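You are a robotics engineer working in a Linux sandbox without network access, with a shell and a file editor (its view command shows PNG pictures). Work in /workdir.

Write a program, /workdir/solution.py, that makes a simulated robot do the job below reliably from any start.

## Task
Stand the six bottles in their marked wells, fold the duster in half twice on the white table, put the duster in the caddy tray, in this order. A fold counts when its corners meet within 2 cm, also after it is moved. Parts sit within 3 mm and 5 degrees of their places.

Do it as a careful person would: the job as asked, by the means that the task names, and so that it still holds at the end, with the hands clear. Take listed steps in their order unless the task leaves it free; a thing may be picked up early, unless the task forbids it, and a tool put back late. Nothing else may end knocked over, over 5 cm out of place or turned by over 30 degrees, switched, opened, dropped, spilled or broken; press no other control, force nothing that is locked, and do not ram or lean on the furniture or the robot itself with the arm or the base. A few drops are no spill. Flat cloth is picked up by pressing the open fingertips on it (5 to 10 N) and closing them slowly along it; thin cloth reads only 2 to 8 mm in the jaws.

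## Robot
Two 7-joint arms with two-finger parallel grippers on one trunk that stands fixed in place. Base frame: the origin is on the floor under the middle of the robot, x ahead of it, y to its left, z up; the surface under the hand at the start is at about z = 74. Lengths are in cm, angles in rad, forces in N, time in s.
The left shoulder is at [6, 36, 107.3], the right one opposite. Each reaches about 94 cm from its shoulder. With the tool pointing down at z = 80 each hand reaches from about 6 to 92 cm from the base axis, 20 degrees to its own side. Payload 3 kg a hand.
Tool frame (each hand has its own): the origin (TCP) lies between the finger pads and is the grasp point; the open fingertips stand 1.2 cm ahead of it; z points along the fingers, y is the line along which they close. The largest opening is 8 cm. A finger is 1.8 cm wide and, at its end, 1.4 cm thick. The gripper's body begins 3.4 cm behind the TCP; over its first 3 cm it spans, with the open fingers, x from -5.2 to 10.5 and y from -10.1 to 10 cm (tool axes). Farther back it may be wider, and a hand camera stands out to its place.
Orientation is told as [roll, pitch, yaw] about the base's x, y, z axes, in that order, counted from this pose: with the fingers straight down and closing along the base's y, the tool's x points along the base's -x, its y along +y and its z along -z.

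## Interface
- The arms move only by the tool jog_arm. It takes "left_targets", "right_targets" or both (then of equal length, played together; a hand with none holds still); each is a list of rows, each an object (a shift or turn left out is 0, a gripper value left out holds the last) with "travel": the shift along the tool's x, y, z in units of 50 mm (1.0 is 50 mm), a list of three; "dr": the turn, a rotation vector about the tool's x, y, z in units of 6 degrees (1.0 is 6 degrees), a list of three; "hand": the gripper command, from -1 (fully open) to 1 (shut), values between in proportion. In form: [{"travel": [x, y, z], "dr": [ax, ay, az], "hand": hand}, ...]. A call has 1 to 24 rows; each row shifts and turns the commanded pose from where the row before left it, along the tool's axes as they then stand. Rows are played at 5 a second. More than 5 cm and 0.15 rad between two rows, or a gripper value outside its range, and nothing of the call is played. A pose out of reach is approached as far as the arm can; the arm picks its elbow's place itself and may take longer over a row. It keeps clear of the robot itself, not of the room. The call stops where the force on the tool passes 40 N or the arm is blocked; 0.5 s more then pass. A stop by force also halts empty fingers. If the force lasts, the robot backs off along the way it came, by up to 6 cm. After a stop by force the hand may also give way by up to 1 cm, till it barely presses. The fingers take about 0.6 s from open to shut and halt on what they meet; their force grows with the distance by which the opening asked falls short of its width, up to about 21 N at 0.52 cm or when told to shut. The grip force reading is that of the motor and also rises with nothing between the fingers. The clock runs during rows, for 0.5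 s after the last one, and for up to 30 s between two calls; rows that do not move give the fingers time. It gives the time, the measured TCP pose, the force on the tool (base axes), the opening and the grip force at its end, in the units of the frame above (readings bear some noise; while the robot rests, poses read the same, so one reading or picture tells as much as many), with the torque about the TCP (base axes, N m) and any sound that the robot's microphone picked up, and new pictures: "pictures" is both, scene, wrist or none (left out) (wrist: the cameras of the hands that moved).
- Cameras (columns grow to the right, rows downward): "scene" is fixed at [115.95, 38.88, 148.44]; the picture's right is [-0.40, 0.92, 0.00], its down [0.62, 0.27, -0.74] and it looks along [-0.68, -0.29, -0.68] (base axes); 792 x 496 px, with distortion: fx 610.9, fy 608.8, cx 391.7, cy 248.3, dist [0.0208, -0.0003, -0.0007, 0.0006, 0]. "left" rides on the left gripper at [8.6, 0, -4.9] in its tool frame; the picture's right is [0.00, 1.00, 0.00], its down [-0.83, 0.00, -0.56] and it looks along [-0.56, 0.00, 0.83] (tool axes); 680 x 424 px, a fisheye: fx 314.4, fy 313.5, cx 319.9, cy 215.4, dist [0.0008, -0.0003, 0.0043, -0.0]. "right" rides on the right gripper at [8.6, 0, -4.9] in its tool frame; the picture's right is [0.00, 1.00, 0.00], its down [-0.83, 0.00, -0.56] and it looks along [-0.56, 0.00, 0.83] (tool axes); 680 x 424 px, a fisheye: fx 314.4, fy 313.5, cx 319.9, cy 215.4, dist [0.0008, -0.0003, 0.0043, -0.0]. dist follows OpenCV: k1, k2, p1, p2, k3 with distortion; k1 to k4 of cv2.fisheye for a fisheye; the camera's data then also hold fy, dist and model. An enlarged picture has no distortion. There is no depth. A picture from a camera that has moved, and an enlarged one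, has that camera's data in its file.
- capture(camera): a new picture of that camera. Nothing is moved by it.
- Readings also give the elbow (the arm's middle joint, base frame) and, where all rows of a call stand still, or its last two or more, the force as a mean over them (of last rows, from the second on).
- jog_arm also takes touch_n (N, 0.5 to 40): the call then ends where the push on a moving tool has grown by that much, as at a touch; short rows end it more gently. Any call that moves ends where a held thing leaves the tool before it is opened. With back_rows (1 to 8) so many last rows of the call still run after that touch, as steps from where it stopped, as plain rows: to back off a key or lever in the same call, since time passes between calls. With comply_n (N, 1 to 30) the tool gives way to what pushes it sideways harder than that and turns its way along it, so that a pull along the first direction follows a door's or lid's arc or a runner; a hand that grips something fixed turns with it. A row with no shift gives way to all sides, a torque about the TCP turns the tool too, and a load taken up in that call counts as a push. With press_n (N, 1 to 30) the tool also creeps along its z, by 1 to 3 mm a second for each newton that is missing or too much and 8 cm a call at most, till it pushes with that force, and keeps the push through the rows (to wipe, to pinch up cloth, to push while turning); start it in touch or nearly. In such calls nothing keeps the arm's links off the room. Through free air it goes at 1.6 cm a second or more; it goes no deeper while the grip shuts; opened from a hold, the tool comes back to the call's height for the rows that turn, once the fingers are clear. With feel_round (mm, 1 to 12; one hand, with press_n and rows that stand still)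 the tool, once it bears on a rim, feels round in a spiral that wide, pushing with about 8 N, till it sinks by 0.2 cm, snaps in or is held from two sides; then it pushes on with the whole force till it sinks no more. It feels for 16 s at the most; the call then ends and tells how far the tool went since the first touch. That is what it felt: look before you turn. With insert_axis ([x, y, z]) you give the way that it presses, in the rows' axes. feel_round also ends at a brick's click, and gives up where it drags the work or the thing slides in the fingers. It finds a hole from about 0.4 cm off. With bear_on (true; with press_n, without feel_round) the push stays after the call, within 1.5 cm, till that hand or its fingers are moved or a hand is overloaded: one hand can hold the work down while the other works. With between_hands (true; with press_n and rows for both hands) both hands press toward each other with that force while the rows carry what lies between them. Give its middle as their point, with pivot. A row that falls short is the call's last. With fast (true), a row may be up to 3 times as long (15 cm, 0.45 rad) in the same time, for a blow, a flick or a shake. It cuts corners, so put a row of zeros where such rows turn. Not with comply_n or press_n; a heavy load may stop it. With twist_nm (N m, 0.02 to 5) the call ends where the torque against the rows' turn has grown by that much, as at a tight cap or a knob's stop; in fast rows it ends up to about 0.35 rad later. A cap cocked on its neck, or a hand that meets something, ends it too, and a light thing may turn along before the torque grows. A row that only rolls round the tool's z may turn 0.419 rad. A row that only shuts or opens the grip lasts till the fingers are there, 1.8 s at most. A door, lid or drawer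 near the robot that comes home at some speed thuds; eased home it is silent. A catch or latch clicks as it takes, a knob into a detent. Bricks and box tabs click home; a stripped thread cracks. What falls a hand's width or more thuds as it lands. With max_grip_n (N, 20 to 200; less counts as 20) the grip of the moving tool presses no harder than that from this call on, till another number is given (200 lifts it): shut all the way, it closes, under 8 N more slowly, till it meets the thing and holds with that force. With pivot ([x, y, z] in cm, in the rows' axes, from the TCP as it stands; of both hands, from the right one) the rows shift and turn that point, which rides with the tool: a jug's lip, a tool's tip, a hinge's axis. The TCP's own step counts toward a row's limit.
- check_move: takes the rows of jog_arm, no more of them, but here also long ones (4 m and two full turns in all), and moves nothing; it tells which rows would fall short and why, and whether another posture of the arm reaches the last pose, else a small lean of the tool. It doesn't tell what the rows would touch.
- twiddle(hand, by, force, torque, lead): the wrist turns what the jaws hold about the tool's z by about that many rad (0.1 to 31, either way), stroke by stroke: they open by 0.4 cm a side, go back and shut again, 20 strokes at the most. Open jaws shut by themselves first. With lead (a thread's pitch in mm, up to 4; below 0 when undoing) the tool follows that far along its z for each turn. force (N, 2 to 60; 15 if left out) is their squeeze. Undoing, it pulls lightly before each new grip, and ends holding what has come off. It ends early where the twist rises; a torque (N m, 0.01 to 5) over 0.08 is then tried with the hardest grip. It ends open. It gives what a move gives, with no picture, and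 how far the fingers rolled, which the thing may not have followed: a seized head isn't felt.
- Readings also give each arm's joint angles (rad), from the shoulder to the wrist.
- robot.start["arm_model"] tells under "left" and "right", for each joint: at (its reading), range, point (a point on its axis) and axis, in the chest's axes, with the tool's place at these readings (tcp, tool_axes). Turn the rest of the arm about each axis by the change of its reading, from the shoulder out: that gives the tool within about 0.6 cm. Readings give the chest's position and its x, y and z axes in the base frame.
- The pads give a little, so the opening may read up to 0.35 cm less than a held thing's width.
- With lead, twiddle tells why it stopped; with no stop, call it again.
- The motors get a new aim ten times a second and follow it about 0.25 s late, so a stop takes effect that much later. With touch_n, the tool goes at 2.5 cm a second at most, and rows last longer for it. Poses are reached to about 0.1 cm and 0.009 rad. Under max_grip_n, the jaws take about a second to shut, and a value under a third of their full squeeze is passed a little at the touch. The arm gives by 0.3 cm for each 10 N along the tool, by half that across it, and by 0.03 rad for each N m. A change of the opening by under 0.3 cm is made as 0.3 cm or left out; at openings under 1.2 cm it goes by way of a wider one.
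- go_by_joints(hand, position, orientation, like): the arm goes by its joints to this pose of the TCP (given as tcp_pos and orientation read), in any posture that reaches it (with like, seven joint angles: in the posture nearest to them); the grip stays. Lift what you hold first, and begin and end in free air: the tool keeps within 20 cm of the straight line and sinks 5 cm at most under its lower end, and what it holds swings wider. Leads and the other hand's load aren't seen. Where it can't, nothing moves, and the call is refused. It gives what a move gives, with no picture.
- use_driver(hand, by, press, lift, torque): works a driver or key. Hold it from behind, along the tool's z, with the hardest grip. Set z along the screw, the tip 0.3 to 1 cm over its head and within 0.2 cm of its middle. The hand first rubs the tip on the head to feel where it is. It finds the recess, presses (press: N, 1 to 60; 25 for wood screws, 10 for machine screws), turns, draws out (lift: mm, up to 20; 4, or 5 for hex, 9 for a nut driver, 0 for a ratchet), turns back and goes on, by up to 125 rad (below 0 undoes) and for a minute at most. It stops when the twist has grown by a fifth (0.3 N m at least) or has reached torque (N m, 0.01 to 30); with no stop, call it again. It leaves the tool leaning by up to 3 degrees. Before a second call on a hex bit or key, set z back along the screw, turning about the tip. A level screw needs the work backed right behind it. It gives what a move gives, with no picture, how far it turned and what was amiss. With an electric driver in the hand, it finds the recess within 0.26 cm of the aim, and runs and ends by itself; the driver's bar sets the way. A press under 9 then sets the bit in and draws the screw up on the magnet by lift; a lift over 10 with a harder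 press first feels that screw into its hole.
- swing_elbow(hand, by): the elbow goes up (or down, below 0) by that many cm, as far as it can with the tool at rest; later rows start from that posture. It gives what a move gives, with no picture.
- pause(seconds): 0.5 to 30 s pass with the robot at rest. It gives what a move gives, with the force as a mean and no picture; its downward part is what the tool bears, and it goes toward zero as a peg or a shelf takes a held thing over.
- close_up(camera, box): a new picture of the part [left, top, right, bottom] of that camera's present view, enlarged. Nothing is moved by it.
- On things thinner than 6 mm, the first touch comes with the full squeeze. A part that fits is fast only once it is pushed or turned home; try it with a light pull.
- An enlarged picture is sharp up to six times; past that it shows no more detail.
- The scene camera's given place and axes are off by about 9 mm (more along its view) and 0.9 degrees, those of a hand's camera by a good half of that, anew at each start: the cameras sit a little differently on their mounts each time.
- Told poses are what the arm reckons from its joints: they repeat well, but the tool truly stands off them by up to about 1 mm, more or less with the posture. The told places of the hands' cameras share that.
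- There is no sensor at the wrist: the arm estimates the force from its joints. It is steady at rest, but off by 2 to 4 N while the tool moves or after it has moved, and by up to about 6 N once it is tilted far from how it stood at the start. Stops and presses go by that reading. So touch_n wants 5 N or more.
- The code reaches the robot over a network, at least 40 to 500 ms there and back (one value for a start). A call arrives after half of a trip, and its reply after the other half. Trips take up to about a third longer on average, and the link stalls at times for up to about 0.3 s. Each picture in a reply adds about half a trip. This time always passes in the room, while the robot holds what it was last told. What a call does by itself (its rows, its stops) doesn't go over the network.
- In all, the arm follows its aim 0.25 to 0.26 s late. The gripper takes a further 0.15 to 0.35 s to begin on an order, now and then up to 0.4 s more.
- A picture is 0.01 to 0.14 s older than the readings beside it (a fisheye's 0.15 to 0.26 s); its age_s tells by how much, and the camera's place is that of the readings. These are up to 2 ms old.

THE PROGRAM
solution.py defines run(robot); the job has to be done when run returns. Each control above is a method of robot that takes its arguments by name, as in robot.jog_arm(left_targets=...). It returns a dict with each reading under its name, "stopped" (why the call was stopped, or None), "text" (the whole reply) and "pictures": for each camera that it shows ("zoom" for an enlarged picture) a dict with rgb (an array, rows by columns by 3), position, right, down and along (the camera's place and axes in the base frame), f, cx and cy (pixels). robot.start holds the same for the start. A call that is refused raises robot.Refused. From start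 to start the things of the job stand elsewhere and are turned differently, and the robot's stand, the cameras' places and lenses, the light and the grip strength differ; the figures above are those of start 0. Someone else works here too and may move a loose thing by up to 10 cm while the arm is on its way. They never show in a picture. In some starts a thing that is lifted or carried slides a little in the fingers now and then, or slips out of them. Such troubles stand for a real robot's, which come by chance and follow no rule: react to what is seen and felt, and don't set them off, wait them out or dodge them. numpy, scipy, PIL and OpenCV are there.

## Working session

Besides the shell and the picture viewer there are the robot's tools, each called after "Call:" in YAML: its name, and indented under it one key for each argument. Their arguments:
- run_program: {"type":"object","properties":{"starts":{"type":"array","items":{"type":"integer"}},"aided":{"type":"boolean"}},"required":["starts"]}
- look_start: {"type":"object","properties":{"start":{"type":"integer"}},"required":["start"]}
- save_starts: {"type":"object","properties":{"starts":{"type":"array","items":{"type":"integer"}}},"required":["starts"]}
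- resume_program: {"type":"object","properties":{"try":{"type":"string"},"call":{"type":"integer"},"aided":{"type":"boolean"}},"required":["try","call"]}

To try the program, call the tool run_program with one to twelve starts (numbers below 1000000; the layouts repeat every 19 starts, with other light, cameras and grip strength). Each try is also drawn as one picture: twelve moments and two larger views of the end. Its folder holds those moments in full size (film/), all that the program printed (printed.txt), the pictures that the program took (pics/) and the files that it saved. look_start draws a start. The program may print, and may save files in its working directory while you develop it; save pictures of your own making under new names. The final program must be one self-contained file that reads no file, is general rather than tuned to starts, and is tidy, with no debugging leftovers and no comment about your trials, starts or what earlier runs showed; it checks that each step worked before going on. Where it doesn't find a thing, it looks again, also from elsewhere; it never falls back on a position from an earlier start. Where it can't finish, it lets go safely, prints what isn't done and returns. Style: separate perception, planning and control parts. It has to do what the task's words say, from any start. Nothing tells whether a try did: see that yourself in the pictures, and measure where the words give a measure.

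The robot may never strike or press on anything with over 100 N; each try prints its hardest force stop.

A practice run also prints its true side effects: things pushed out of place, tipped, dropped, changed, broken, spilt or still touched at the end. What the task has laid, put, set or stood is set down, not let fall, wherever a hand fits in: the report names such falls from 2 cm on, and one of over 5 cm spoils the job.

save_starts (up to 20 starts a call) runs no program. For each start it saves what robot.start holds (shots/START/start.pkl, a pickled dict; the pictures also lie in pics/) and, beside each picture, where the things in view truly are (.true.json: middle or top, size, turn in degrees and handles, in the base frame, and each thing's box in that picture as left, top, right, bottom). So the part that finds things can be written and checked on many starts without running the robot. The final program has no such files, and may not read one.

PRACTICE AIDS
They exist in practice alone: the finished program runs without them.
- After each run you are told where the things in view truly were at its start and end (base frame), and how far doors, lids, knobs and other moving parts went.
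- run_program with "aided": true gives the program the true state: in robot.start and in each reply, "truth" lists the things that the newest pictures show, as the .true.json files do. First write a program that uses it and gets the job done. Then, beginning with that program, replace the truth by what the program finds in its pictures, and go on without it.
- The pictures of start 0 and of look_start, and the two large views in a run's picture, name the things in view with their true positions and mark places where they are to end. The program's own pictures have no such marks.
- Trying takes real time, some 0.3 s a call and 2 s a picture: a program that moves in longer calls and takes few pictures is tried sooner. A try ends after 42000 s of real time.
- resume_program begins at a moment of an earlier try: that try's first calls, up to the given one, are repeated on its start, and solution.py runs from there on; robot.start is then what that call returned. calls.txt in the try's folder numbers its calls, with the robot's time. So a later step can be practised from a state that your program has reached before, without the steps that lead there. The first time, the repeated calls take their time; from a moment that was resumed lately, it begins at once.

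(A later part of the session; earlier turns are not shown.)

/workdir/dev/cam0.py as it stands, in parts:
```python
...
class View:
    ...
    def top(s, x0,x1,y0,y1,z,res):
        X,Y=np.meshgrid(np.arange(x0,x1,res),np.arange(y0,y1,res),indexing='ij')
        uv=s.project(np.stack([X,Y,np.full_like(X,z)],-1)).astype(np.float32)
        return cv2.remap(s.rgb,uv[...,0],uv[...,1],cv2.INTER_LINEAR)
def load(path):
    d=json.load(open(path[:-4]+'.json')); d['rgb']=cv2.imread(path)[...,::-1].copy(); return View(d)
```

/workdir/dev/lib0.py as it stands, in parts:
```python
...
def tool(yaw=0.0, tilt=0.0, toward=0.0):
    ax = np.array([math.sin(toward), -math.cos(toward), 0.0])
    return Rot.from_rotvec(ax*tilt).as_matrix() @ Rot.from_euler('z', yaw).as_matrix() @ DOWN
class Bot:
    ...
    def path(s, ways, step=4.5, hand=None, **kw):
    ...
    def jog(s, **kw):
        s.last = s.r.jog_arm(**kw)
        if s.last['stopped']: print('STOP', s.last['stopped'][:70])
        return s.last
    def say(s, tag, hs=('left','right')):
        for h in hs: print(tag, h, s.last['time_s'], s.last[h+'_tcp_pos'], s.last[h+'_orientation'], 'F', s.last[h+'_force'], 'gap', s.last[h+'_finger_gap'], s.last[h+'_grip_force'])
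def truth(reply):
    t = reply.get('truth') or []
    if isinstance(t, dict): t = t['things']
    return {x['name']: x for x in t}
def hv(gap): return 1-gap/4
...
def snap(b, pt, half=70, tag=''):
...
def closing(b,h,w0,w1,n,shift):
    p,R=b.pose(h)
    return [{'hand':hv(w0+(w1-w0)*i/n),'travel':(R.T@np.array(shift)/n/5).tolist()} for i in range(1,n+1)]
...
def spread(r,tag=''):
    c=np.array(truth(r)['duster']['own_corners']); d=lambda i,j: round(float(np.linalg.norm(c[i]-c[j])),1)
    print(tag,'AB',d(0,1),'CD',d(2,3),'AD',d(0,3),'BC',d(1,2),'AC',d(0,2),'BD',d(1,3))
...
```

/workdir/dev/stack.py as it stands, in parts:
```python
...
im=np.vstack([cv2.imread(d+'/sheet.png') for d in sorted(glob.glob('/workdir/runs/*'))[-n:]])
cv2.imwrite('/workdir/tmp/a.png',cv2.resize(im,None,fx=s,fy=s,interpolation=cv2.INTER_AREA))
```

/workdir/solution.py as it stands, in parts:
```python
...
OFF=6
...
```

Call:
resume_program:
  try: "025_start0"
  call: 84
  aided: true

```text
start 0: the program ran to its end; ended at 168 s after 23 calls; force stops 0; side effects: none; picture: runs/026_start0/film.png
truly, at the start (base frame, cm): wood oil bottle middle [63.5, 20.4, 78.3], turned 177.0 degrees; door cleaner bottle middle [69.1, 19.8, 78.3], turned -100.0 degrees; navy paint bottle middle [30.7, 20.5, 77.8], turned 26.0 degrees; grey paint bottle middle [79.6, 19.3, 77.8], turned -15.0 degrees; cherry stain bottle middle [54.0, 21.7, 78.0], turned 157.0 degrees; wood glue bottle middle [48.1, 24.3, 78.3], turned 165.0 degrees; duster middle [71.2, -0.4, 74.1], its own corners [[87.3, 12.7, 74.1], [58.2, 15.8, 74.2], [54.8, -13.7, 74.1], [84.4, -16.8, 74.2]], 100% lying open; white table top [84.0, -6.0, 74.0], turned -180.0 degrees; caddy tray top [39.5, 0.9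, 74.6], turned -180.0 degrees; leaflet middle [51.8, -27.9, 87.3], turned 176.0 degrees; care caddy middle [39.5, 3.3, 75.5], turned -180.0 degrees
truly, at the end (base frame, cm): wood oil bottle middle [49.6, 13.7, 78.9], turned 177.0 degrees; door cleaner bottle middle [45.0, 13.8, 78.9], turned -100.0 degrees; navy paint bottle middle [40.7, 13.8, 78.4], turned 26.0 degrees; grey paint bottle middle [36.6, 13.7, 78.4], turned -15.0 degrees; cherry stain bottle middle [32.6, 13.9, 78.6], turned 156.0 degrees; wood glue bottle middle [28.8, 13.9, 78.9], turned 165.0 degrees; duster middle [64.7, 23.3, 74.6], its own corners [[71.2, 30.7, 73.8], [69.3, 30.9, 73.0], [71.6, 29.3, 73.8], [71.5, 29.4, 73.4]], 26% lying open; white table top [84.0, -6.0, 74.0], turned -180.0 degrees; caddy tray top [39.5, 0.9, 74.6], turned -180.0 degrees; leaflet middle [51.8, -27.9, 87.3], turned 176.0 degrees; brown mailer right inner wall middle [96.8, 11.2, 74.1], turned to 0.0 degrees (shut 90.0, open 0.0); care caddy middle [39.5, 3.3, 75.5], turned -180.0 degrees; brown mailer right front ear middle [105.5, 20.2, 74.1], turned to -0.0 degrees (shut 90.0, open 0.0); brown mailer right wall top middle [100.5, 11.2, 74.1], turned to 0.0 degrees (shut 90.0, open 0.0)
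truly, parts that move: brown mailer right inner wall turns from 90 (shut) to 0 (open) degrees: 0 at the start, 0 to 0 on the way, 0 at the end; brown mailer right wall top turns from 90 (shut) to 0 (open) degrees: 0 at the start, 0 to 0 on the way, 0 at the end; brown mailer right outer wall turns from 90 (shut) to 0 (open) degrees: -0 at the start, -0 to -0 on the way, -0 at the end; brown mailer right back ear turns from 90 (shut) to 0 (open) degrees: 0 at the start, 0 to 0 on the way, 0 at the end; brown mailer right front ear turns from 90 (shut) to 0 (open) degrees: -0 at the start, -0 to -0 on the way, -0 at the end; brown mailer right lid wing turns from 90 (shut) to 0 (open) degrees: 0 at the start, 0 to 0 on the way, 0 at the end
pre left 140.5 [65.07, 34.17, 74.87] [-1.302, 0.002, 0.004] F [-0.7, 0.2, -1.3] gap 5.01 0.1
[-2.756, -1.299, 2.285, 1.616, 1.866, 2.044, -1.094]
open corners [[71.4, 30.1, 73.2], [70.8, 30.0, 73.0], [71.3, 0.9, 74.1], [71.6, 0.8, 74.3]] top 75.4 open 0.52 {'centre': [64.3, 15.6, 74.2]}
shut left 143.7 [65.02, 29.18, 74.45] [-1.292, 0.0, 0.002] F [-1.5, 10.0, -5.0] gap 0.29 20.8
hang corners [[70.8, 34.5, 103.0], [69.3, 35.7, 102.4], [70.9, 32.3, 74.9], [71.0, 31.5, 74.7]] top 104.5 open 0.08 {'centre': [64.4, 31.6, 89.6]}
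laid left 154.0 [65.04, 5.08, 79.19] [-0.002, 0.0, 0.0] F [0.8, 0.7, 1.1] gap 0.27 20.9
laid corners [[71.4, 4.6, 80.2], [70.8, 5.8, 80.5], [71.5, 30.1, 72.6], [71.5, 29.8, 71.7]] top 80.6 open 0.45 {'centre': [64.4, 16.3, 74.9]}
over 3.5302266216207747
over 3.592352989337212
apex corners [[69.7, 20.3, 85.2], [68.8, 20.8, 85.0], [71.5, 29.1, 74.1], [71.5, 29.4, 73.8]] top 87.9 open 0.29 {'centre': [64.6, 19.0, 77.5]}
down left 162.0 [65.58, 29.01, 76.49] [-1.297, 0.0, 0.0] F [0.3, 0.9, -1.0] gap 0.27 21.1
down corners [[71.2, 30.6, 74.6], [69.1, 30.9, 73.7], [71.6, 29.1, 74.1], [71.5, 29.4, 73.7]] top 77.4 open 0.26 {'centre': [64.7, 23.0, 74.7]}
end corners [[71.2, 30.7, 73.8], [69.3, 30.9, 73.0], [71.6, 29.3, 73.8], [71.5, 29.4, 73.4]] top 77.1 open 0.26 {'centre': [64.7, 23.3, 74.6]}
 AB 2.1 CD 0.4 AD 1.4 BC 2.9 AC 1.5 BD 2.7
```

View /workdir/runs/026_start0/sheet.png

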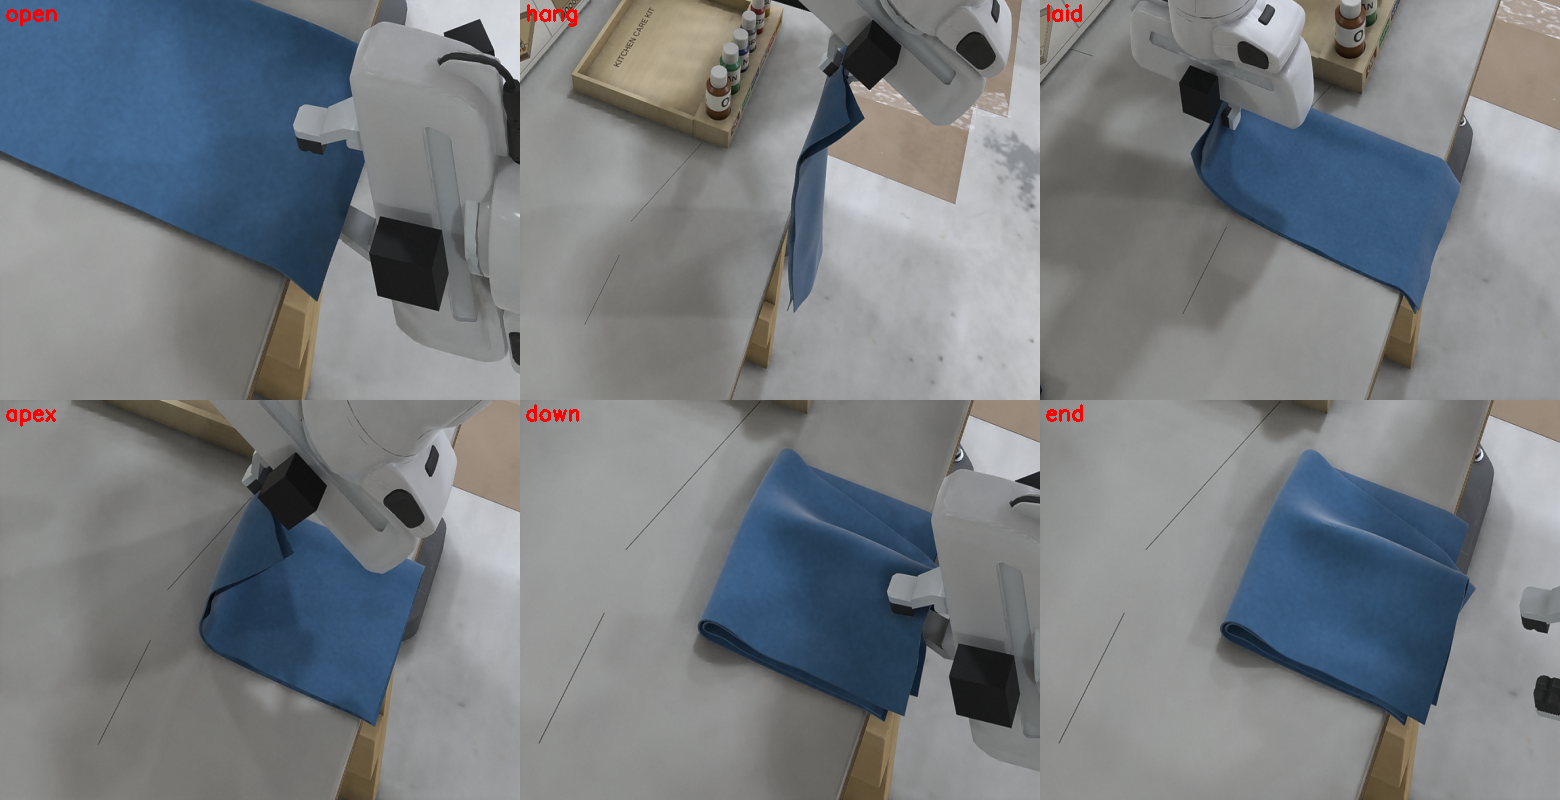

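```bash
cd /workdir; cat > dev/e14.py <<'EOF'
def corners(robot): return [np.array(c) for c in truth(robot.capture(camera='scene'))['duster']['own_corners']]
def run(robot):
    b = Bot(robot); r=robot.capture(camera='scene'); b.sc=r['pictures']['scene']; T = truth(r)
    edge=T['white table']['top'][1]+33; h='left'
    A,B,C,D=corners(robot); X=(A[0]+B[0])/2-OFF
    def P(y,z,t,x=None,yaw=0):
        R=tool(yaw,t,yaw-math.pi/2); return (np.array([X if x is None else x,edge+y,z])-1.2*R[:,2],R)
    b.path({h:[P(8,88,0.8),P(6,74.5,1.3)]},hand=hv(5)); b.say('pre',[h])
    b.path({h:[P(0.7,74.3,1.3)]},step=1.5); b.jog(left_targets=[{}]*2); b.say('in',[h])
    b.jog(left_targets=[{'hand':1}]); b.say('shut',[h])
    b.path({h:[P(2,78,1.1),P(4,86,0.4),P(4,102,0)]},step=2.5); b.jog(left_targets=[{}]*2)
    snap(b,[X,edge+3,88],150,'hang')
    b.path({h:[P(3,95,0),P(-4,92,0),P(-14,86,0),P(-21,80,0)]},step=2); b.say('laid',[h])
    snap(b,[X,edge-10,76],120,'laid')
    A,B,C,D=corners(robot); K=(C+D)/2; ov=math.hypot(K[1]-edge,74.2-K[2]); print('over',ov)
    x1=K[0]-OFF; y1=ov-3.5
    b.path({h:[P(-15,85,0),P(-10,87.5,0)]},step=2); snap(b,[X,edge-8,78],100,'apex')
    b.path({h:[P(-5,84,0,x1)]},step=1.5);  snap(b,[X,edge-8,78],100,'half')
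    b.path({h:[P(y1-1.5,79.5,0,x1),P(y1,76.5,0,x1)]},step=1.5); b.say('down',[h])
    snap(b,[X,edge-5,76],80,'down')
    b.jog(left_targets=closing(b,h,0,6,4,[0,1.5,0.5]))
    b.path({h:[P(y1+4,82,0,x1)]},step=1.5)
    b.path({h:[P(y1+9,80,1.0,x1)]})
    snap(b,[X,edge-5,76],80,'end'); spread(robot.capture(camera='scene'))
EOF
(cat dev/lib0.py; echo "OFF=7"; cat dev/e14.py) > solution.py
```

```text
(no output)
```

Call:
resume_program:
  try: "025_start0"
  call: 84
  aided: true

```text
start 0: the program ran to its end; ended at 168 s after 23 calls; force stops 0; side effects: none; picture: runs/027_start0/film.png
truly, at the start (base frame, cm): wood oil bottle middle [63.5, 20.4, 78.3], turned 177.0 degrees; door cleaner bottle middle [69.1, 19.8, 78.3], turned -100.0 degrees; navy paint bottle middle [30.7, 20.5, 77.8], turned 26.0 degrees; grey paint bottle middle [79.6, 19.3, 77.8], turned -15.0 degrees; cherry stain bottle middle [54.0, 21.7, 78.0], turned 157.0 degrees; wood glue bottle middle [48.1, 24.3, 78.3], turned 165.0 degrees; duster middle [71.2, -0.4, 74.1], its own corners [[87.3, 12.7, 74.1], [58.2, 15.8, 74.2], [54.8, -13.7, 74.1], [84.4, -16.8, 74.2]], 100% lying open; white table top [84.0, -6.0, 74.0], turned -180.0 degrees; caddy tray top [39.5, 0.9, 74.6], turned -180.0 degrees; leaflet middle [51.8, -27.9, 87.3], turned 176.0 degrees; care caddy middle [39.5, 3.3, 75.5], turned -180.0 degrees
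truly, at the end (base frame, cm): wood oil bottle middle [49.6, 13.7, 78.9], turned 177.0 degrees; door cleaner bottle middle [45.0, 13.8, 78.9], turned -100.0 degrees; navy paint bottle middle [40.7, 13.8, 78.4], turned 26.0 degrees; grey paint bottle middle [36.6, 13.7, 78.4], turned -15.0 degrees; cherry stain bottle middle [32.6, 13.9, 78.6], turned 156.0 degrees; wood glue bottle middle [28.8, 13.9, 78.9], turned 165.0 degrees; duster middle [63.9, 25.1, 73.5], its own corners [[71.3, 30.5, 71.4], [70.6, 29.4, 70.1], [70.9, 29.2, 69.9], [70.9, 28.4, 69.7]], 22% lying open; white table top [84.0, -6.0, 74.0], turned -180.0 degrees; caddy tray top [39.5, 0.9, 74.6], turned -180.0 degrees; leaflet middle [51.8, -27.9, 87.3], turned 176.0 degrees; care caddy middle [39.5, 3.3, 75.5], turned -180.0 degrees; brown mailer right inner wall middle [96.8, 11.2, 74.1], turned to 0.0 degrees (shut 90.0, open 0.0)
truly, parts that move: brown mailer right inner wall turns from 90 (shut) to 0 (open) degrees: 0 at the start, 0 to 0 on the way, 0 at the end; brown mailer right wall top turns from 90 (shut) to 0 (open) degrees: 0 at the start, 0 to 0 on the way, 0 at the end; brown mailer right front ear turns from 90 (shut) to 0 (open) degrees: -0 at the start, -0 to -0 on the way, -0 at the end; brown mailer right outer wall turns from 90 (shut) to 0 (open) degrees: -0 at the start, -0 to -0 on the way, -0 at the end; brown mailer right back ear turns from 90 (shut) to 0 (open) degrees: 0 at the start, 0 to 0 on the way, 0 at the end
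pre left 140.5 [64.02, 34.17, 74.82] [-1.297, 0.002, 0.002] F [-0.1, 0.4, -0.9] gap 5.01 0.1
in left 143.0 [64.08, 28.85, 74.66] [-1.304, -0.002, 0.0] F [-0.4, 1.1, -2.0] gap 5.01 0.1
shut left 144.5 [64.05, 29.14, 74.61] [-1.299, 0.0, 0.0] F [0.1, 4.1, -1.4] gap 0.29 21.3
hang corners [[71.1, 28.8, 104.1], [68.7, 35.1, 103.1], [70.5, 30.3, 74.6], [70.6, 29.7, 74.4]] top 104.7 open 0.07 {'centre': [64.1, 30.7, 89.6]}
laid left 153.9 [64.17, 6.0, 81.13] [-0.005, -0.002, -0.002] F [1.1, 0.7, 0.3] gap 0.29 21.1
laid corners [[71.5, 5.9, 81.9], [70.9, 6.9, 82.3], [70.7, 30.2, 72.1], [70.7, 29.5, 71.3]] top 82.5 open 0.43 {'centre': [64.0, 16.7, 75.4]}
over 3.750333318519833
apex corners [[71.2, 15.6, 89.5], [69.4, 20.7, 89.0], [70.8, 30.0, 72.0], [70.7, 29.1, 71.1]] top 90.1 open 0.26 {'centre': [64.0, 20.3, 78.3]}
half corners [[71.0, 21.7, 86.0], [70.4, 23.6, 86.2], [70.8, 30.0, 71.9], [70.7, 29.1, 71.1]] top 86.6 open 0.24 {'centre': [63.9, 22.1, 76.8]}
down left 160.9 [63.74, 27.29, 77.76] [0.002, -0.004, -0.003] F [0.6, -2.2, 0.3] gap 0.29 20.7
down corners [[71.0, 28.2, 78.6], [70.4, 28.9, 78.7], [70.7, 30.1, 71.7], [70.7, 29.3, 71.1]] top 79.2 open 0.24 {'centre': [63.9, 23.8, 74.6]}
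end corners [[71.3, 30.5, 71.4], [70.6, 29.4, 70.1], [70.9, 29.2, 69.9], [70.9, 28.4, 69.7]] top 75.3 open 0.22 {'centre': [63.9, 25.1, 73.5]}
 AB 1.8 CD 0.8 AD 2.7 BC 0.4 AC 2.0 BD 1.1
```

View /workdir/runs/027_start0/sheet.png

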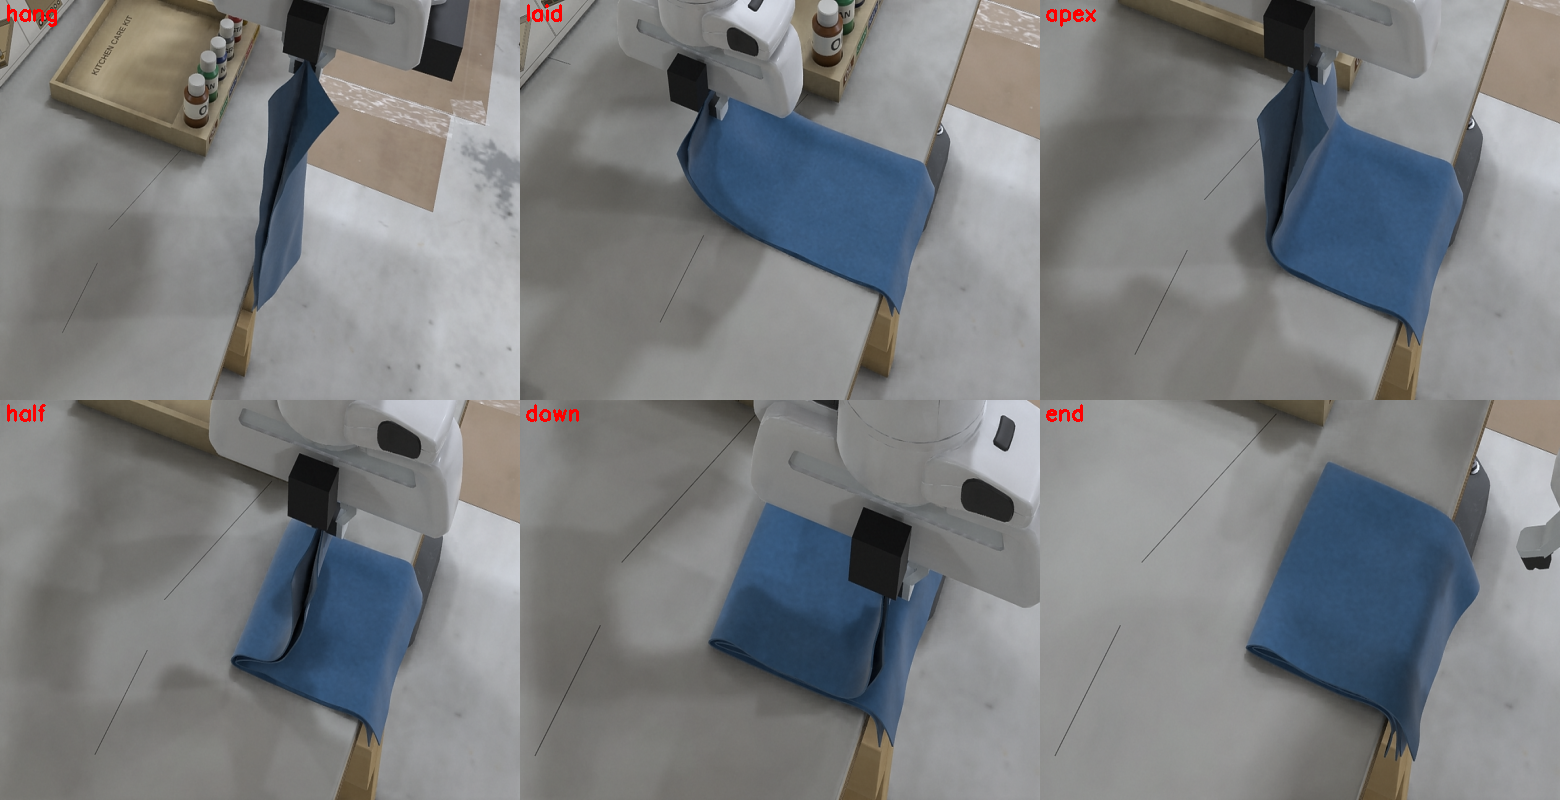

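```bash
cd /workdir/dev; python cal0.py | head -2; ls ../runs/025_start0/pics | head -30; cat > /tmp/t.py <<'EOF'
import sys; sys.path.insert(0,'/workdir/dev')
from cam0 import *
import glob
f=sorted(glob.glob('/workdir/runs/025_start0/pics/*left.png'))[-1]; v=load(f); print(f,v.p)
im=v.top(45,85,20,35,74,0.04)
im=np.ascontiguousarray(im.transpose(1,0,2)[::-1])
for y in range(21,35): 
    r=int((35-y)/0.04); cv2.line(im,(0,r),(20,r),(255,0,0),1); cv2.putText(im,str(y),(22,r+4),0,0.4,(255,0,0))
cv2.imwrite('/workdir/tmp/a.png',im[...,::-1])
EOF
python /tmp/t.py
```

```text
25
[-0.341, -0.626, 0.063, -0.01, 0.003, -0.003, 77.001, 49.629, 13.797, 45.009, 13.793, 40.692, 13.798, 36.597, 13.788, 32.589, 13.771, 28.702, 13.76] 0.014607230118926581
088_left.json
088_left.png
088_scene.json
088_scene.png
089_scene.json
089_scene.png
096_zoom.json
096_zoom.png
098_zoom.json
098_zoom.png
101_zoom.json
101_zoom.png
105_zoom.json
105_zoom.png
106_left.json
106_left.png
107_scene.json
107_scene.png
/workdir/runs/025_start0/pics/106_left.png [ 53.33  30.01 104.9 ]
```

View /workdir/tmp/a.png

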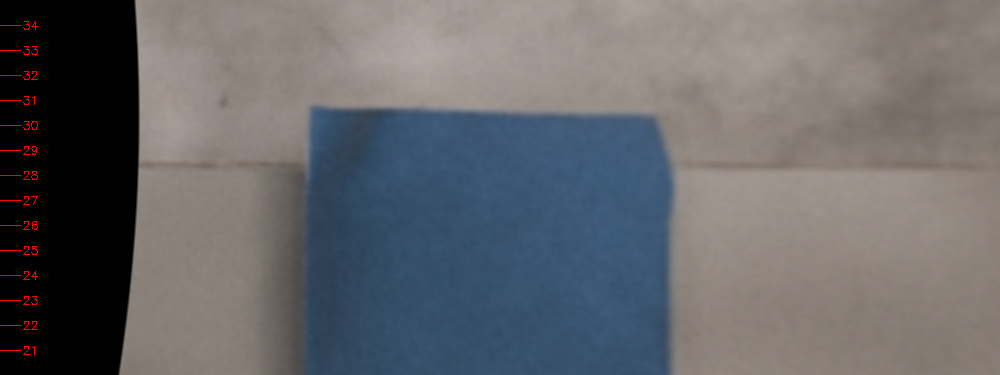

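```bash
cd /workdir; cat > dev/e14.py <<'EOF'
def corners(robot): return [np.array(c) for c in truth(robot.capture(camera='scene'))['duster']['own_corners']]
def run(robot):
    b = Bot(robot); r=robot.capture(camera='scene'); b.sc=r['pictures']['scene']; T = truth(r)
    edge=T['white table']['top'][1]+34; h='left'; ty=T['caddy tray']['top'][1]
    A,B,C,D=corners(robot); X=(A[0]+B[0])/2-OFF
    def P(y,z,t,x=None,yaw=0):
        R=tool(yaw,t,yaw-math.pi/2); return (np.array([X if x is None else x,edge+y,z])-1.2*R[:,2],R)
    b.path({h:[P(8,88,0.8),P(5,74.5,1.3)]},hand=hv(6)); b.say('pre',[h])
    b.path({h:[P(0.2,74.3,1.3)]},step=1.5)
    b.jog(left_targets=[{'hand':1}]); b.say('shut',[h])
    b.path({h:[P(1,78,1.1),P(3,86,0.4),P(3,102,0)]},step=2.5)
    b.path({h:[P(2,95,0),P(-5,92,0),P(-15,86,0),P(-22.9,80,0)]},step=2); b.say('laid',[h])
    snap(b,[X,edge-10,76],120,'laid')
    A,B,C,D=corners(robot); K=(C+D)/2; ov=math.hypot(K[1]-edge,74.2-K[2]); print('over',ov)
    x1=K[0]-OFF; y1=ov-3.5
    b.path({h:[P(-16.8,85,0),P(-11.8,87.5,0),P(-6.8,84,0,x1),P(y1-1.5,79.5,0,x1),P(y1,76.5,0,x1)]},step=1.7); b.say('down',[h])
    b.jog(left_targets=closing(b,h,0,6,4,[0,1.5,0.5]))
    b.path({h:[P(y1+4,82,0,x1),P(8,82,0.9,x1),P(5,74.6,1.3,x1)]},step=3)
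    snap(b,[X,edge-5,76],80,'fold'); spread(robot.capture(camera='scene'))
    A,B,C,D=corners(robot); X=(A[0]+B[0]+C[0]+D[0])/4-OFF2
    b.path({h:[P(0.2,74.5,1.3)]},step=1.5)
    b.jog(left_targets=[{'hand':1}]); b.say('shut',[h])
    snap(b,[X,edge-5,76],80,'shut')
    y=ty+7.4-OFF2-edge; q=math.pi/2
    b.path({h:[P(0.5,78,1.1),P(-1,85,0.4),P(-4,90,0),P(y,90,0,62,q)]},step=2.5)
    snap(b,[62,ty,84],90,'hang')
    b.path({h:[P(y,89.5,0,51,q),P(y,85,0,44,q),P(y,79.5,0,37,q),P(y,77.2,0,35.6,q)]},step=1.7)
    snap(b,[40,ty,77],80,'down')
    b.jog(left_targets=closing(b,h,0,6,4,[-1.5,0,0.5]))
    b.path({h:[P(y,84,0,32,q),P(y,95,0,38,q)]},step=3)
    snap(b,[40,ty,77],80,'end'); spread(robot.capture(camera='scene'))
EOF
(cat dev/lib0.py; echo "OFF,OFF2=7,6"; cat dev/e14.py) > solution.py
```

```text
(no output)
```

Call:
resume_program:
  try: "025_start0"
  call: 84
  aided: true

```text
start 0: the program ran to its end; ended at 182 s after 26 calls; force stops 0; side effects: none; picture: runs/028_start0/film.png
truly, at the start (base frame, cm): wood oil bottle middle [63.5, 20.4, 78.3], turned 177.0 degrees; door cleaner bottle middle [69.1, 19.8, 78.3], turned -100.0 degrees; navy paint bottle middle [30.7, 20.5, 77.8], turned 26.0 degrees; grey paint bottle middle [79.6, 19.3, 77.8], turned -15.0 degrees; cherry stain bottle middle [54.0, 21.7, 78.0], turned 157.0 degrees; wood glue bottle middle [48.1, 24.3, 78.3], turned 165.0 degrees; duster middle [71.2, -0.4, 74.1], its own corners [[87.3, 12.7, 74.1], [58.2, 15.8, 74.2], [54.8, -13.7, 74.1], [84.4, -16.8, 74.2]], 100% lying open; white table top [84.0, -6.0, 74.0], turned -180.0 degrees; caddy tray top [39.5, 0.9, 74.6], turned -180.0 degrees; leaflet middle [51.8, -27.9, 87.3], turned 176.0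 degrees; care caddy middle [39.5, 3.3, 75.5], turned -180.0 degrees
truly, at the end (base frame, cm): wood oil bottle middle [49.6, 13.7, 78.9], turned 177.0 degrees; door cleaner bottle middle [45.0, 13.8, 78.9], turned -100.0 degrees; navy paint bottle middle [40.7, 13.8, 78.4], turned 26.0 degrees; grey paint bottle middle [36.6, 13.7, 78.4], turned -15.0 degrees; cherry stain bottle middle [32.6, 13.9, 78.6], turned 156.0 degrees; wood glue bottle middle [28.8, 13.9, 78.9], turned 165.0 degrees; duster middle [48.5, 6.6, 76.4], its own corners [[32.6, 7.9, 74.7], [52.2, 6.1, 77.1], [56.1, 17.2, 74.1], [55.8, 16.9, 74.3]], 31% lying open; white table top [84.0, -6.0, 74.0], turned -180.0 degrees; caddy tray top [39.5, 0.9, 74.6], turned -180.0 degrees; care caddy middle [39.5, 3.3, 75.5], turned -180.0 degrees; leaflet middle [51.8, -27.9, 87.3], turned 176.0 degrees
truly, parts that move: brown mailer right inner wall turns from 90 (shut) to 0 (open) degrees: 0 at the start, 0 to 0 on the way, 0 at the end; brown mailer right wall top turns from 90 (shut) to 0 (open) degrees: 0 at the start, 0 to 0 on the way, 0 at the end; brown mailer right front ear turns from 90 (shut) to 0 (open) degrees: -0 at the start, -0 to -0 on the way, -0 at the end; brown mailer right outer wall turns from 90 (shut) to 0 (open) degrees: -0 at the start, -0 to -0 on the way, -0 at the end; brown mailer right back ear turns from 90 (shut) to 0 (open) degrees: 0 at the start, 0 to 0 on the way, 0 at the end
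pre left 140.6 [64.03, 34.22, 74.89] [-1.302, -0.002, -0.002] F [-0.8, -0.2, -1.2] gap 6.02 0.1
shut left 143.5 [64.09, 29.24, 74.61] [-1.3, 0.0, 0.007] F [0.6, 1.0, -1.0] gap 0.29 21.5
laid left 151.8 [64.04, 5.09, 81.27] [-0.005, -0.004, -0.007] F [1.4, -0.8, 1.1] gap 0.29 21.6
laid corners [[71.3, 4.9, 81.7], [70.8, 5.9, 82.0], [70.4, 30.1, 73.0], [70.5, 30.1, 72.7]] top 82.3 open 0.44 {'centre': [63.8, 16.0, 75.5]}
over 2.4964975465639916
down left 156.8 [63.36, 26.96, 77.73] [0.002, 0.004, 0.005] F [0.5, -2.3, 0.6] gap 0.29 21.5
fold corners [[70.6, 30.5, 73.4], [70.0, 29.7, 71.8], [70.6, 29.6, 71.6], [70.6, 28.9, 71.2]] top 75.4 open 0.25 {'centre': [63.5, 23.9, 74.0]}
 AB 1.9 CD 0.8 AD 2.7 BC 0.6 AC 2.0 BD 1.2
shut left 165.9 [64.43, 29.41, 74.79] [-1.293, 0.002, 0.0] F [0.8, 3.1, -1.1] gap 1.14 21.3
shut corners [[70.5, 30.8, 74.7], [69.5, 30.0, 72.2], [70.3, 29.7, 71.9], [70.3, 28.7, 71.3]] top 75.4 open 0.25 {'centre': [63.6, 23.9, 74.2]}
hang corners [[62.0, 8.3, 91.4], [59.0, 12.0, 74.3], [67.3, 18.4, 74.2], [67.4, 18.2, 74.1]] top 92.1 open 0.27 {'centre': [61.5, 8.0, 78.0]}
down corners [[35.1, 8.2, 78.5], [52.8, 6.1, 76.9], [56.5, 17.3, 74.1], [56.2, 17.0, 74.3]] top 79.1 open 0.27 {'centre': [48.6, 6.8, 76.6]}
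end corners [[32.6, 7.9, 74.7], [52.2, 6.1, 77.1], [56.1, 17.2, 74.1], [55.8, 16.9, 74.3]] top 78.9 open 0.31 {'centre': [48.5, 6.6, 76.4]}
 AB 19.8 CD 0.5 AD 24.9 BC 12.1 AC 25.3 BD 11.7
```

View /workdir/runs/028_start0/sheet.png

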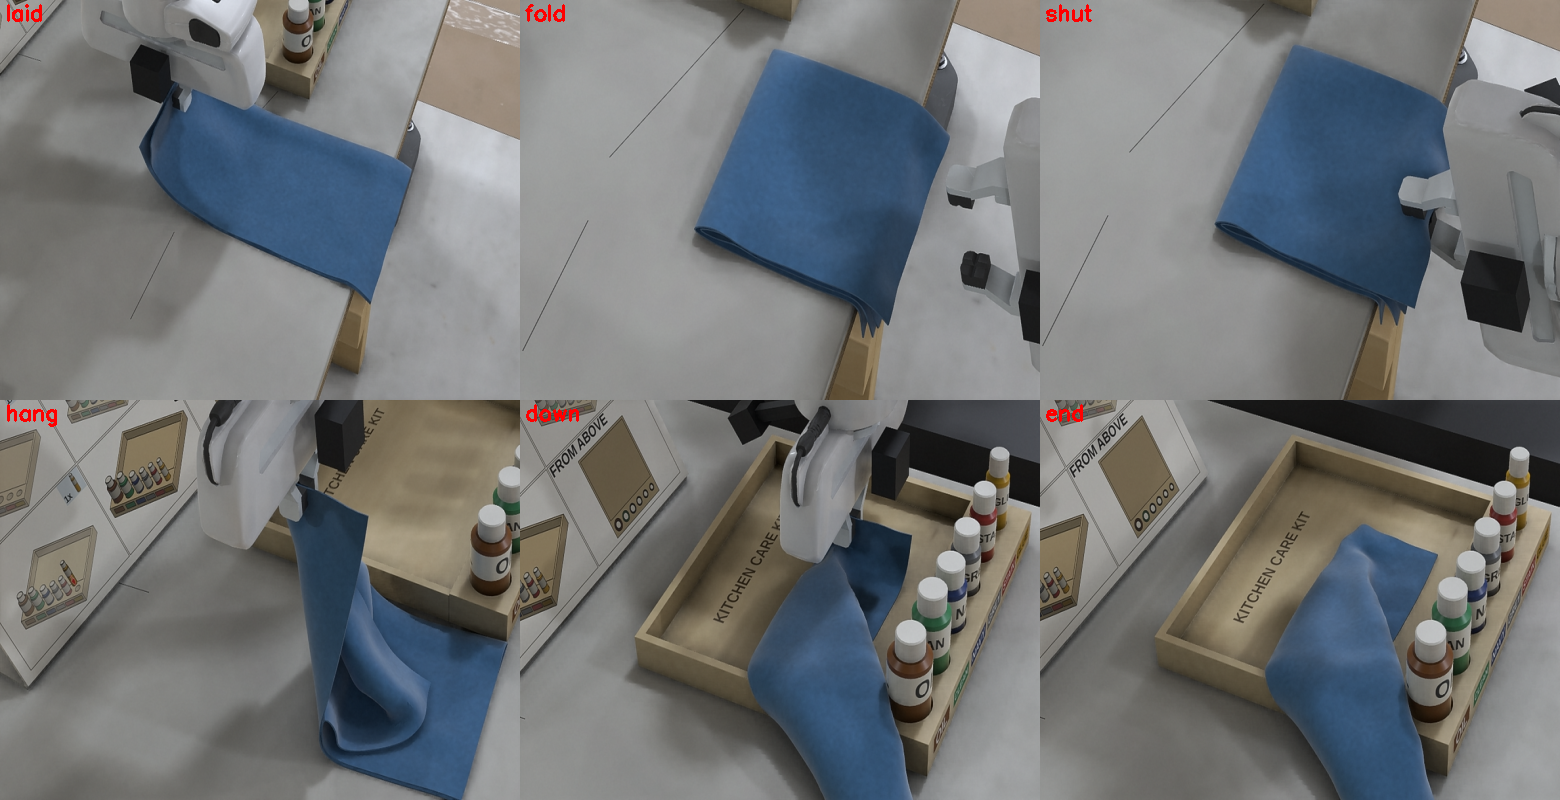

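```bash
cd /workdir; cat > dev/e15.py <<'EOF'
def corners(robot): return [np.array(c) for c in truth(robot.capture(camera='scene'))['duster']['own_corners']]
def run(robot):
    b = Bot(robot); r=robot.capture(camera='scene'); b.sc=r['pictures']['scene']; T = truth(r)
    edge=T['white table']['top'][1]+34; h='left'; ty=T['caddy tray']['top'][1]
    A,B,C,D=corners(robot); X=(A[0]+B[0])/2-OFF
    def P(y,z,t,x=None,yaw=0):
        R=tool(yaw,t,yaw-math.pi/2); return (np.array([X if x is None else x,edge+y,z])-1.2*R[:,2],R)
    b.path({h:[P(8,88,0.8),P(5,74.0,1.3)]},hand=hv(6)); b.say('pre',[h])
    b.path({h:[P(0.2,74.0,1.3)]},step=1.5)
    b.jog(left_targets=[{'hand':1}]); b.say('shut',[h])
    b.path({h:[P(1.5,77,1.1),P(4,83,0.4),P(6,87,0)]},step=2)
    y=6
    for i in range(2):
        A,B,C,D=corners(robot); K=(C+D)/2; print('lower end',K[1]-edge)
        d=-12.3-(K[1]-edge)
        if d<0.3: break
        y+=d; b.path({h:[P(y,87,0)]},step=1)
    snap(b,[X,edge-2,78],100,'drawn')
    b.path({h:[P(1,87.3,0)]},step=1.7)
    snap(b,[X,edge-2,78],100,'apex')
    A,B,C,D=corners(robot); K=(C+D)/2; print('lower end',K[1]-edge)
    x1=K[0]-OFF; y1=K[1]-edge+3.5
    b.path({h:[P(-3.5,84,0,x1),P(y1+1.5,79.5,0,x1),P(y1,76.5,0,x1)]},step=1.7); b.say('down',[h])
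    snap(b,[X,edge-5,76],80,'down')
    b.jog(left_targets=closing(b,h,0,6,4,[0,-1.5,0.5]))
    b.path({h:[P(y1-3,82,0,x1),P(y1-3,87,0,x1),P(8,84,0.9,x1),P(6,74.2,1.3,x1)]},step=3.5)
    snap(b,[X,edge-5,76],80,'fold'); spread(robot.capture(camera='scene'))
    A,B,C,D=corners(robot); X=(A[0]+B[0]+C[0]+D[0])/4-OFF2
    b.path({h:[P(0.2,74.2,1.3)]},step=1.5,hand=hv(7.5))
    b.jog(left_targets=[{'hand':1}]); b.say('shut',[h])
    snap(b,[X,edge-5,76],80,'shut')
    y=ty+7.4-OFF2-edge; q=math.pi/2
    b.path({h:[P(0.5,78,1.1),P(0,85,0.4),P(-2,90,0),P(y,90,0,62,q)]},step=2.5)
    snap(b,[62,ty,84],90,'hang')
    b.path({h:[P(y,90,0,51,q),P(y,85,0,44,q),P(y,79.5,0,37,q),P(y,77.2,0,35.6,q)]},step=1.7)
    snap(b,[40,ty,77],80,'down')
    b.jog(left_targets=closing(b,h,0,6,4,[-1.5,0,0.5]))
    b.path({h:[P(y,84,0,32,q),P(y,95,0,38,q)]},step=3)
    snap(b,[40,ty,77],80,'end'); spread(robot.capture(camera='scene'))
EOF
(cat dev/lib0.py; echo "OFF,OFF2=7,7"; cat dev/e15.py) > solution.py
```

```text
(no output)
```

Call:
resume_program:
  try: "025_start0"
  call: 84
  aided: true

```text
start 0: the program ran to its end; ended at 178 s after 31 calls; force stops 0; side effects: none; picture: runs/029_start0/film.png
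truly, at the start (base frame, cm): wood oil bottle middle [63.5, 20.4, 78.3], turned 177.0 degrees; door cleaner bottle middle [69.1, 19.8, 78.3], turned -100.0 degrees; navy paint bottle middle [30.7, 20.5, 77.8], turned 26.0 degrees; grey paint bottle middle [79.6, 19.3, 77.8], turned -15.0 degrees; cherry stain bottle middle [54.0, 21.7, 78.0], turned 157.0 degrees; wood glue bottle middle [48.1, 24.3, 78.3], turned 165.0 degrees; duster middle [71.2, -0.4, 74.1], its own corners [[87.3, 12.7, 74.1], [58.2, 15.8, 74.2], [54.8, -13.7, 74.1], [84.4, -16.8, 74.2]], 100% lying open; white table top [84.0, -6.0, 74.0], turned -180.0 degrees; caddy tray top [39.5, 0.9, 74.6], turned -180.0 degrees; leaflet middle [51.8, -27.9, 87.3], turned 176.0 degrees; care caddy middle [39.5, 3.3, 75.5], turned -180.0 degrees
truly, at the end (base frame, cm): wood oil bottle middle [49.6, 13.7, 78.9], turned 177.0 degrees; door cleaner bottle middle [45.0, 13.8, 78.9], turned -100.0 degrees; navy paint bottle middle [40.7, 13.8, 78.4], turned 26.0 degrees; grey paint bottle middle [36.6, 13.7, 78.4], turned -15.0 degrees; cherry stain bottle middle [32.6, 13.9, 78.6], turned 156.0 degrees; wood glue bottle middle [28.8, 13.9, 78.9], turned 165.0 degrees; duster middle [39.0, 1.0, 75.2], its own corners [[46.2, 8.2, 75.0], [46.6, 7.8, 75.3], [45.5, 7.8, 74.7], [46.0, 7.8, 74.9]], 26% lying open; white table top [84.0, -6.0, 74.0], turned -180.0 degrees; caddy tray top [39.5, 0.9, 74.6], turned -180.0 degrees; care caddy middle [39.5, 3.3, 75.5], turned -180.0 degrees; leaflet middle [51.8, -27.9, 87.3], turned 176.0 degrees
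truly, parts that move: brown mailer right inner wall turns from 90 (shut) to 0 (open) degrees: 0 at the start, 0 to 0 on the way, 0 at the end; brown mailer right wall top turns from 90 (shut) to 0 (open) degrees: 0 at the start, 0 to 0 on the way, 0 at the end; brown mailer right front ear turns from 90 (shut) to 0 (open) degrees: -0 at the start, -0 to -0 on the way, -0 at the end; brown mailer right outer wall turns from 90 (shut) to 0 (open) degrees: -0 at the start, -0 to -0 on the way, -0 at the end
pre left 140.5 [64.03, 34.2, 74.38] [-1.302, 0.0, -0.002] F [-0.8, -0.3, -1.5] gap 6.02 0.1
shut left 143.6 [64.19, 29.26, 74.47] [-1.307, -0.002, -0.002] F [-0.6, -1.6, 1.3] gap 0.29 20.8
lower end -13.25
lower end -12.2
drawn corners [[71.3, 34.7, 89.0], [68.4, 39.2, 87.1], [71.3, 15.8, 74.1], [71.5, 15.8, 74.3]] top 89.4 open 0.36 {'centre': [64.2, 28.2, 78.4]}
apex corners [[71.2, 27.8, 89.3], [69.1, 32.9, 88.0], [71.3, 15.8, 74.1], [71.5, 15.8, 74.3]] top 89.7 open 0.27 {'centre': [64.2, 26.1, 78.4]}
lower end -12.2
down left 153.1 [64.51, 19.31, 77.72] [-0.005, -0.003, 0.007] F [0.8, 0.4, 2.0] gap 0.29 20.6
down corners [[71.7, 18.5, 78.3], [71.3, 19.5, 78.6], [71.3, 15.9, 74.1], [71.5, 15.8, 74.3]] top 78.9 open 0.27 {'centre': [64.4, 23.2, 74.7]}
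fold corners [[71.6, 15.7, 74.4], [71.5, 16.2, 74.7], [71.3, 15.9, 74.1], [71.6, 15.8, 74.3]] top 75.8 open 0.26 {'centre': [64.4, 22.8, 74.3]}
 AB 0.6 CD 0.4 AD 0.1 BC 0.7 AC 0.5 BD 0.6
shut left 162.2 [64.59, 29.33, 74.58] [-1.302, 0.0, -0.003] F [1.8, -0.7, 1.4] gap 0.5 20.9
shut corners [[71.6, 15.7, 74.4], [71.5, 16.3, 74.7], [71.3, 15.9, 74.1], [71.6, 15.9, 74.3]] top 76.0 open 0.26 {'centre': [64.4, 22.8, 74.4]}
hang corners [[63.5, 7.9, 77.2], [64.3, 7.4, 77.7], [62.6, 7.8, 77.5], [63.0, 7.7, 77.1]] top 92.2 open 0.06 {'centre': [62.1, 1.1, 84.3]}
down corners [[46.5, 8.2, 75.0], [47.0, 7.7, 75.2], [45.7, 7.8, 74.7], [46.2, 7.8, 74.9]] top 79.8 open 0.21 {'centre': [39.7, 1.0, 75.9]}
end corners [[46.2, 8.2, 75.0], [46.6, 7.8, 75.3], [45.5, 7.8, 74.7], [46.0, 7.8, 74.9]] top 76.7 open 0.26 {'centre': [39.0, 1.0, 75.2]}
 AB 0.6 CD 0.5 AD 0.5 BC 1.3 AC 0.9 BD 0.7
```

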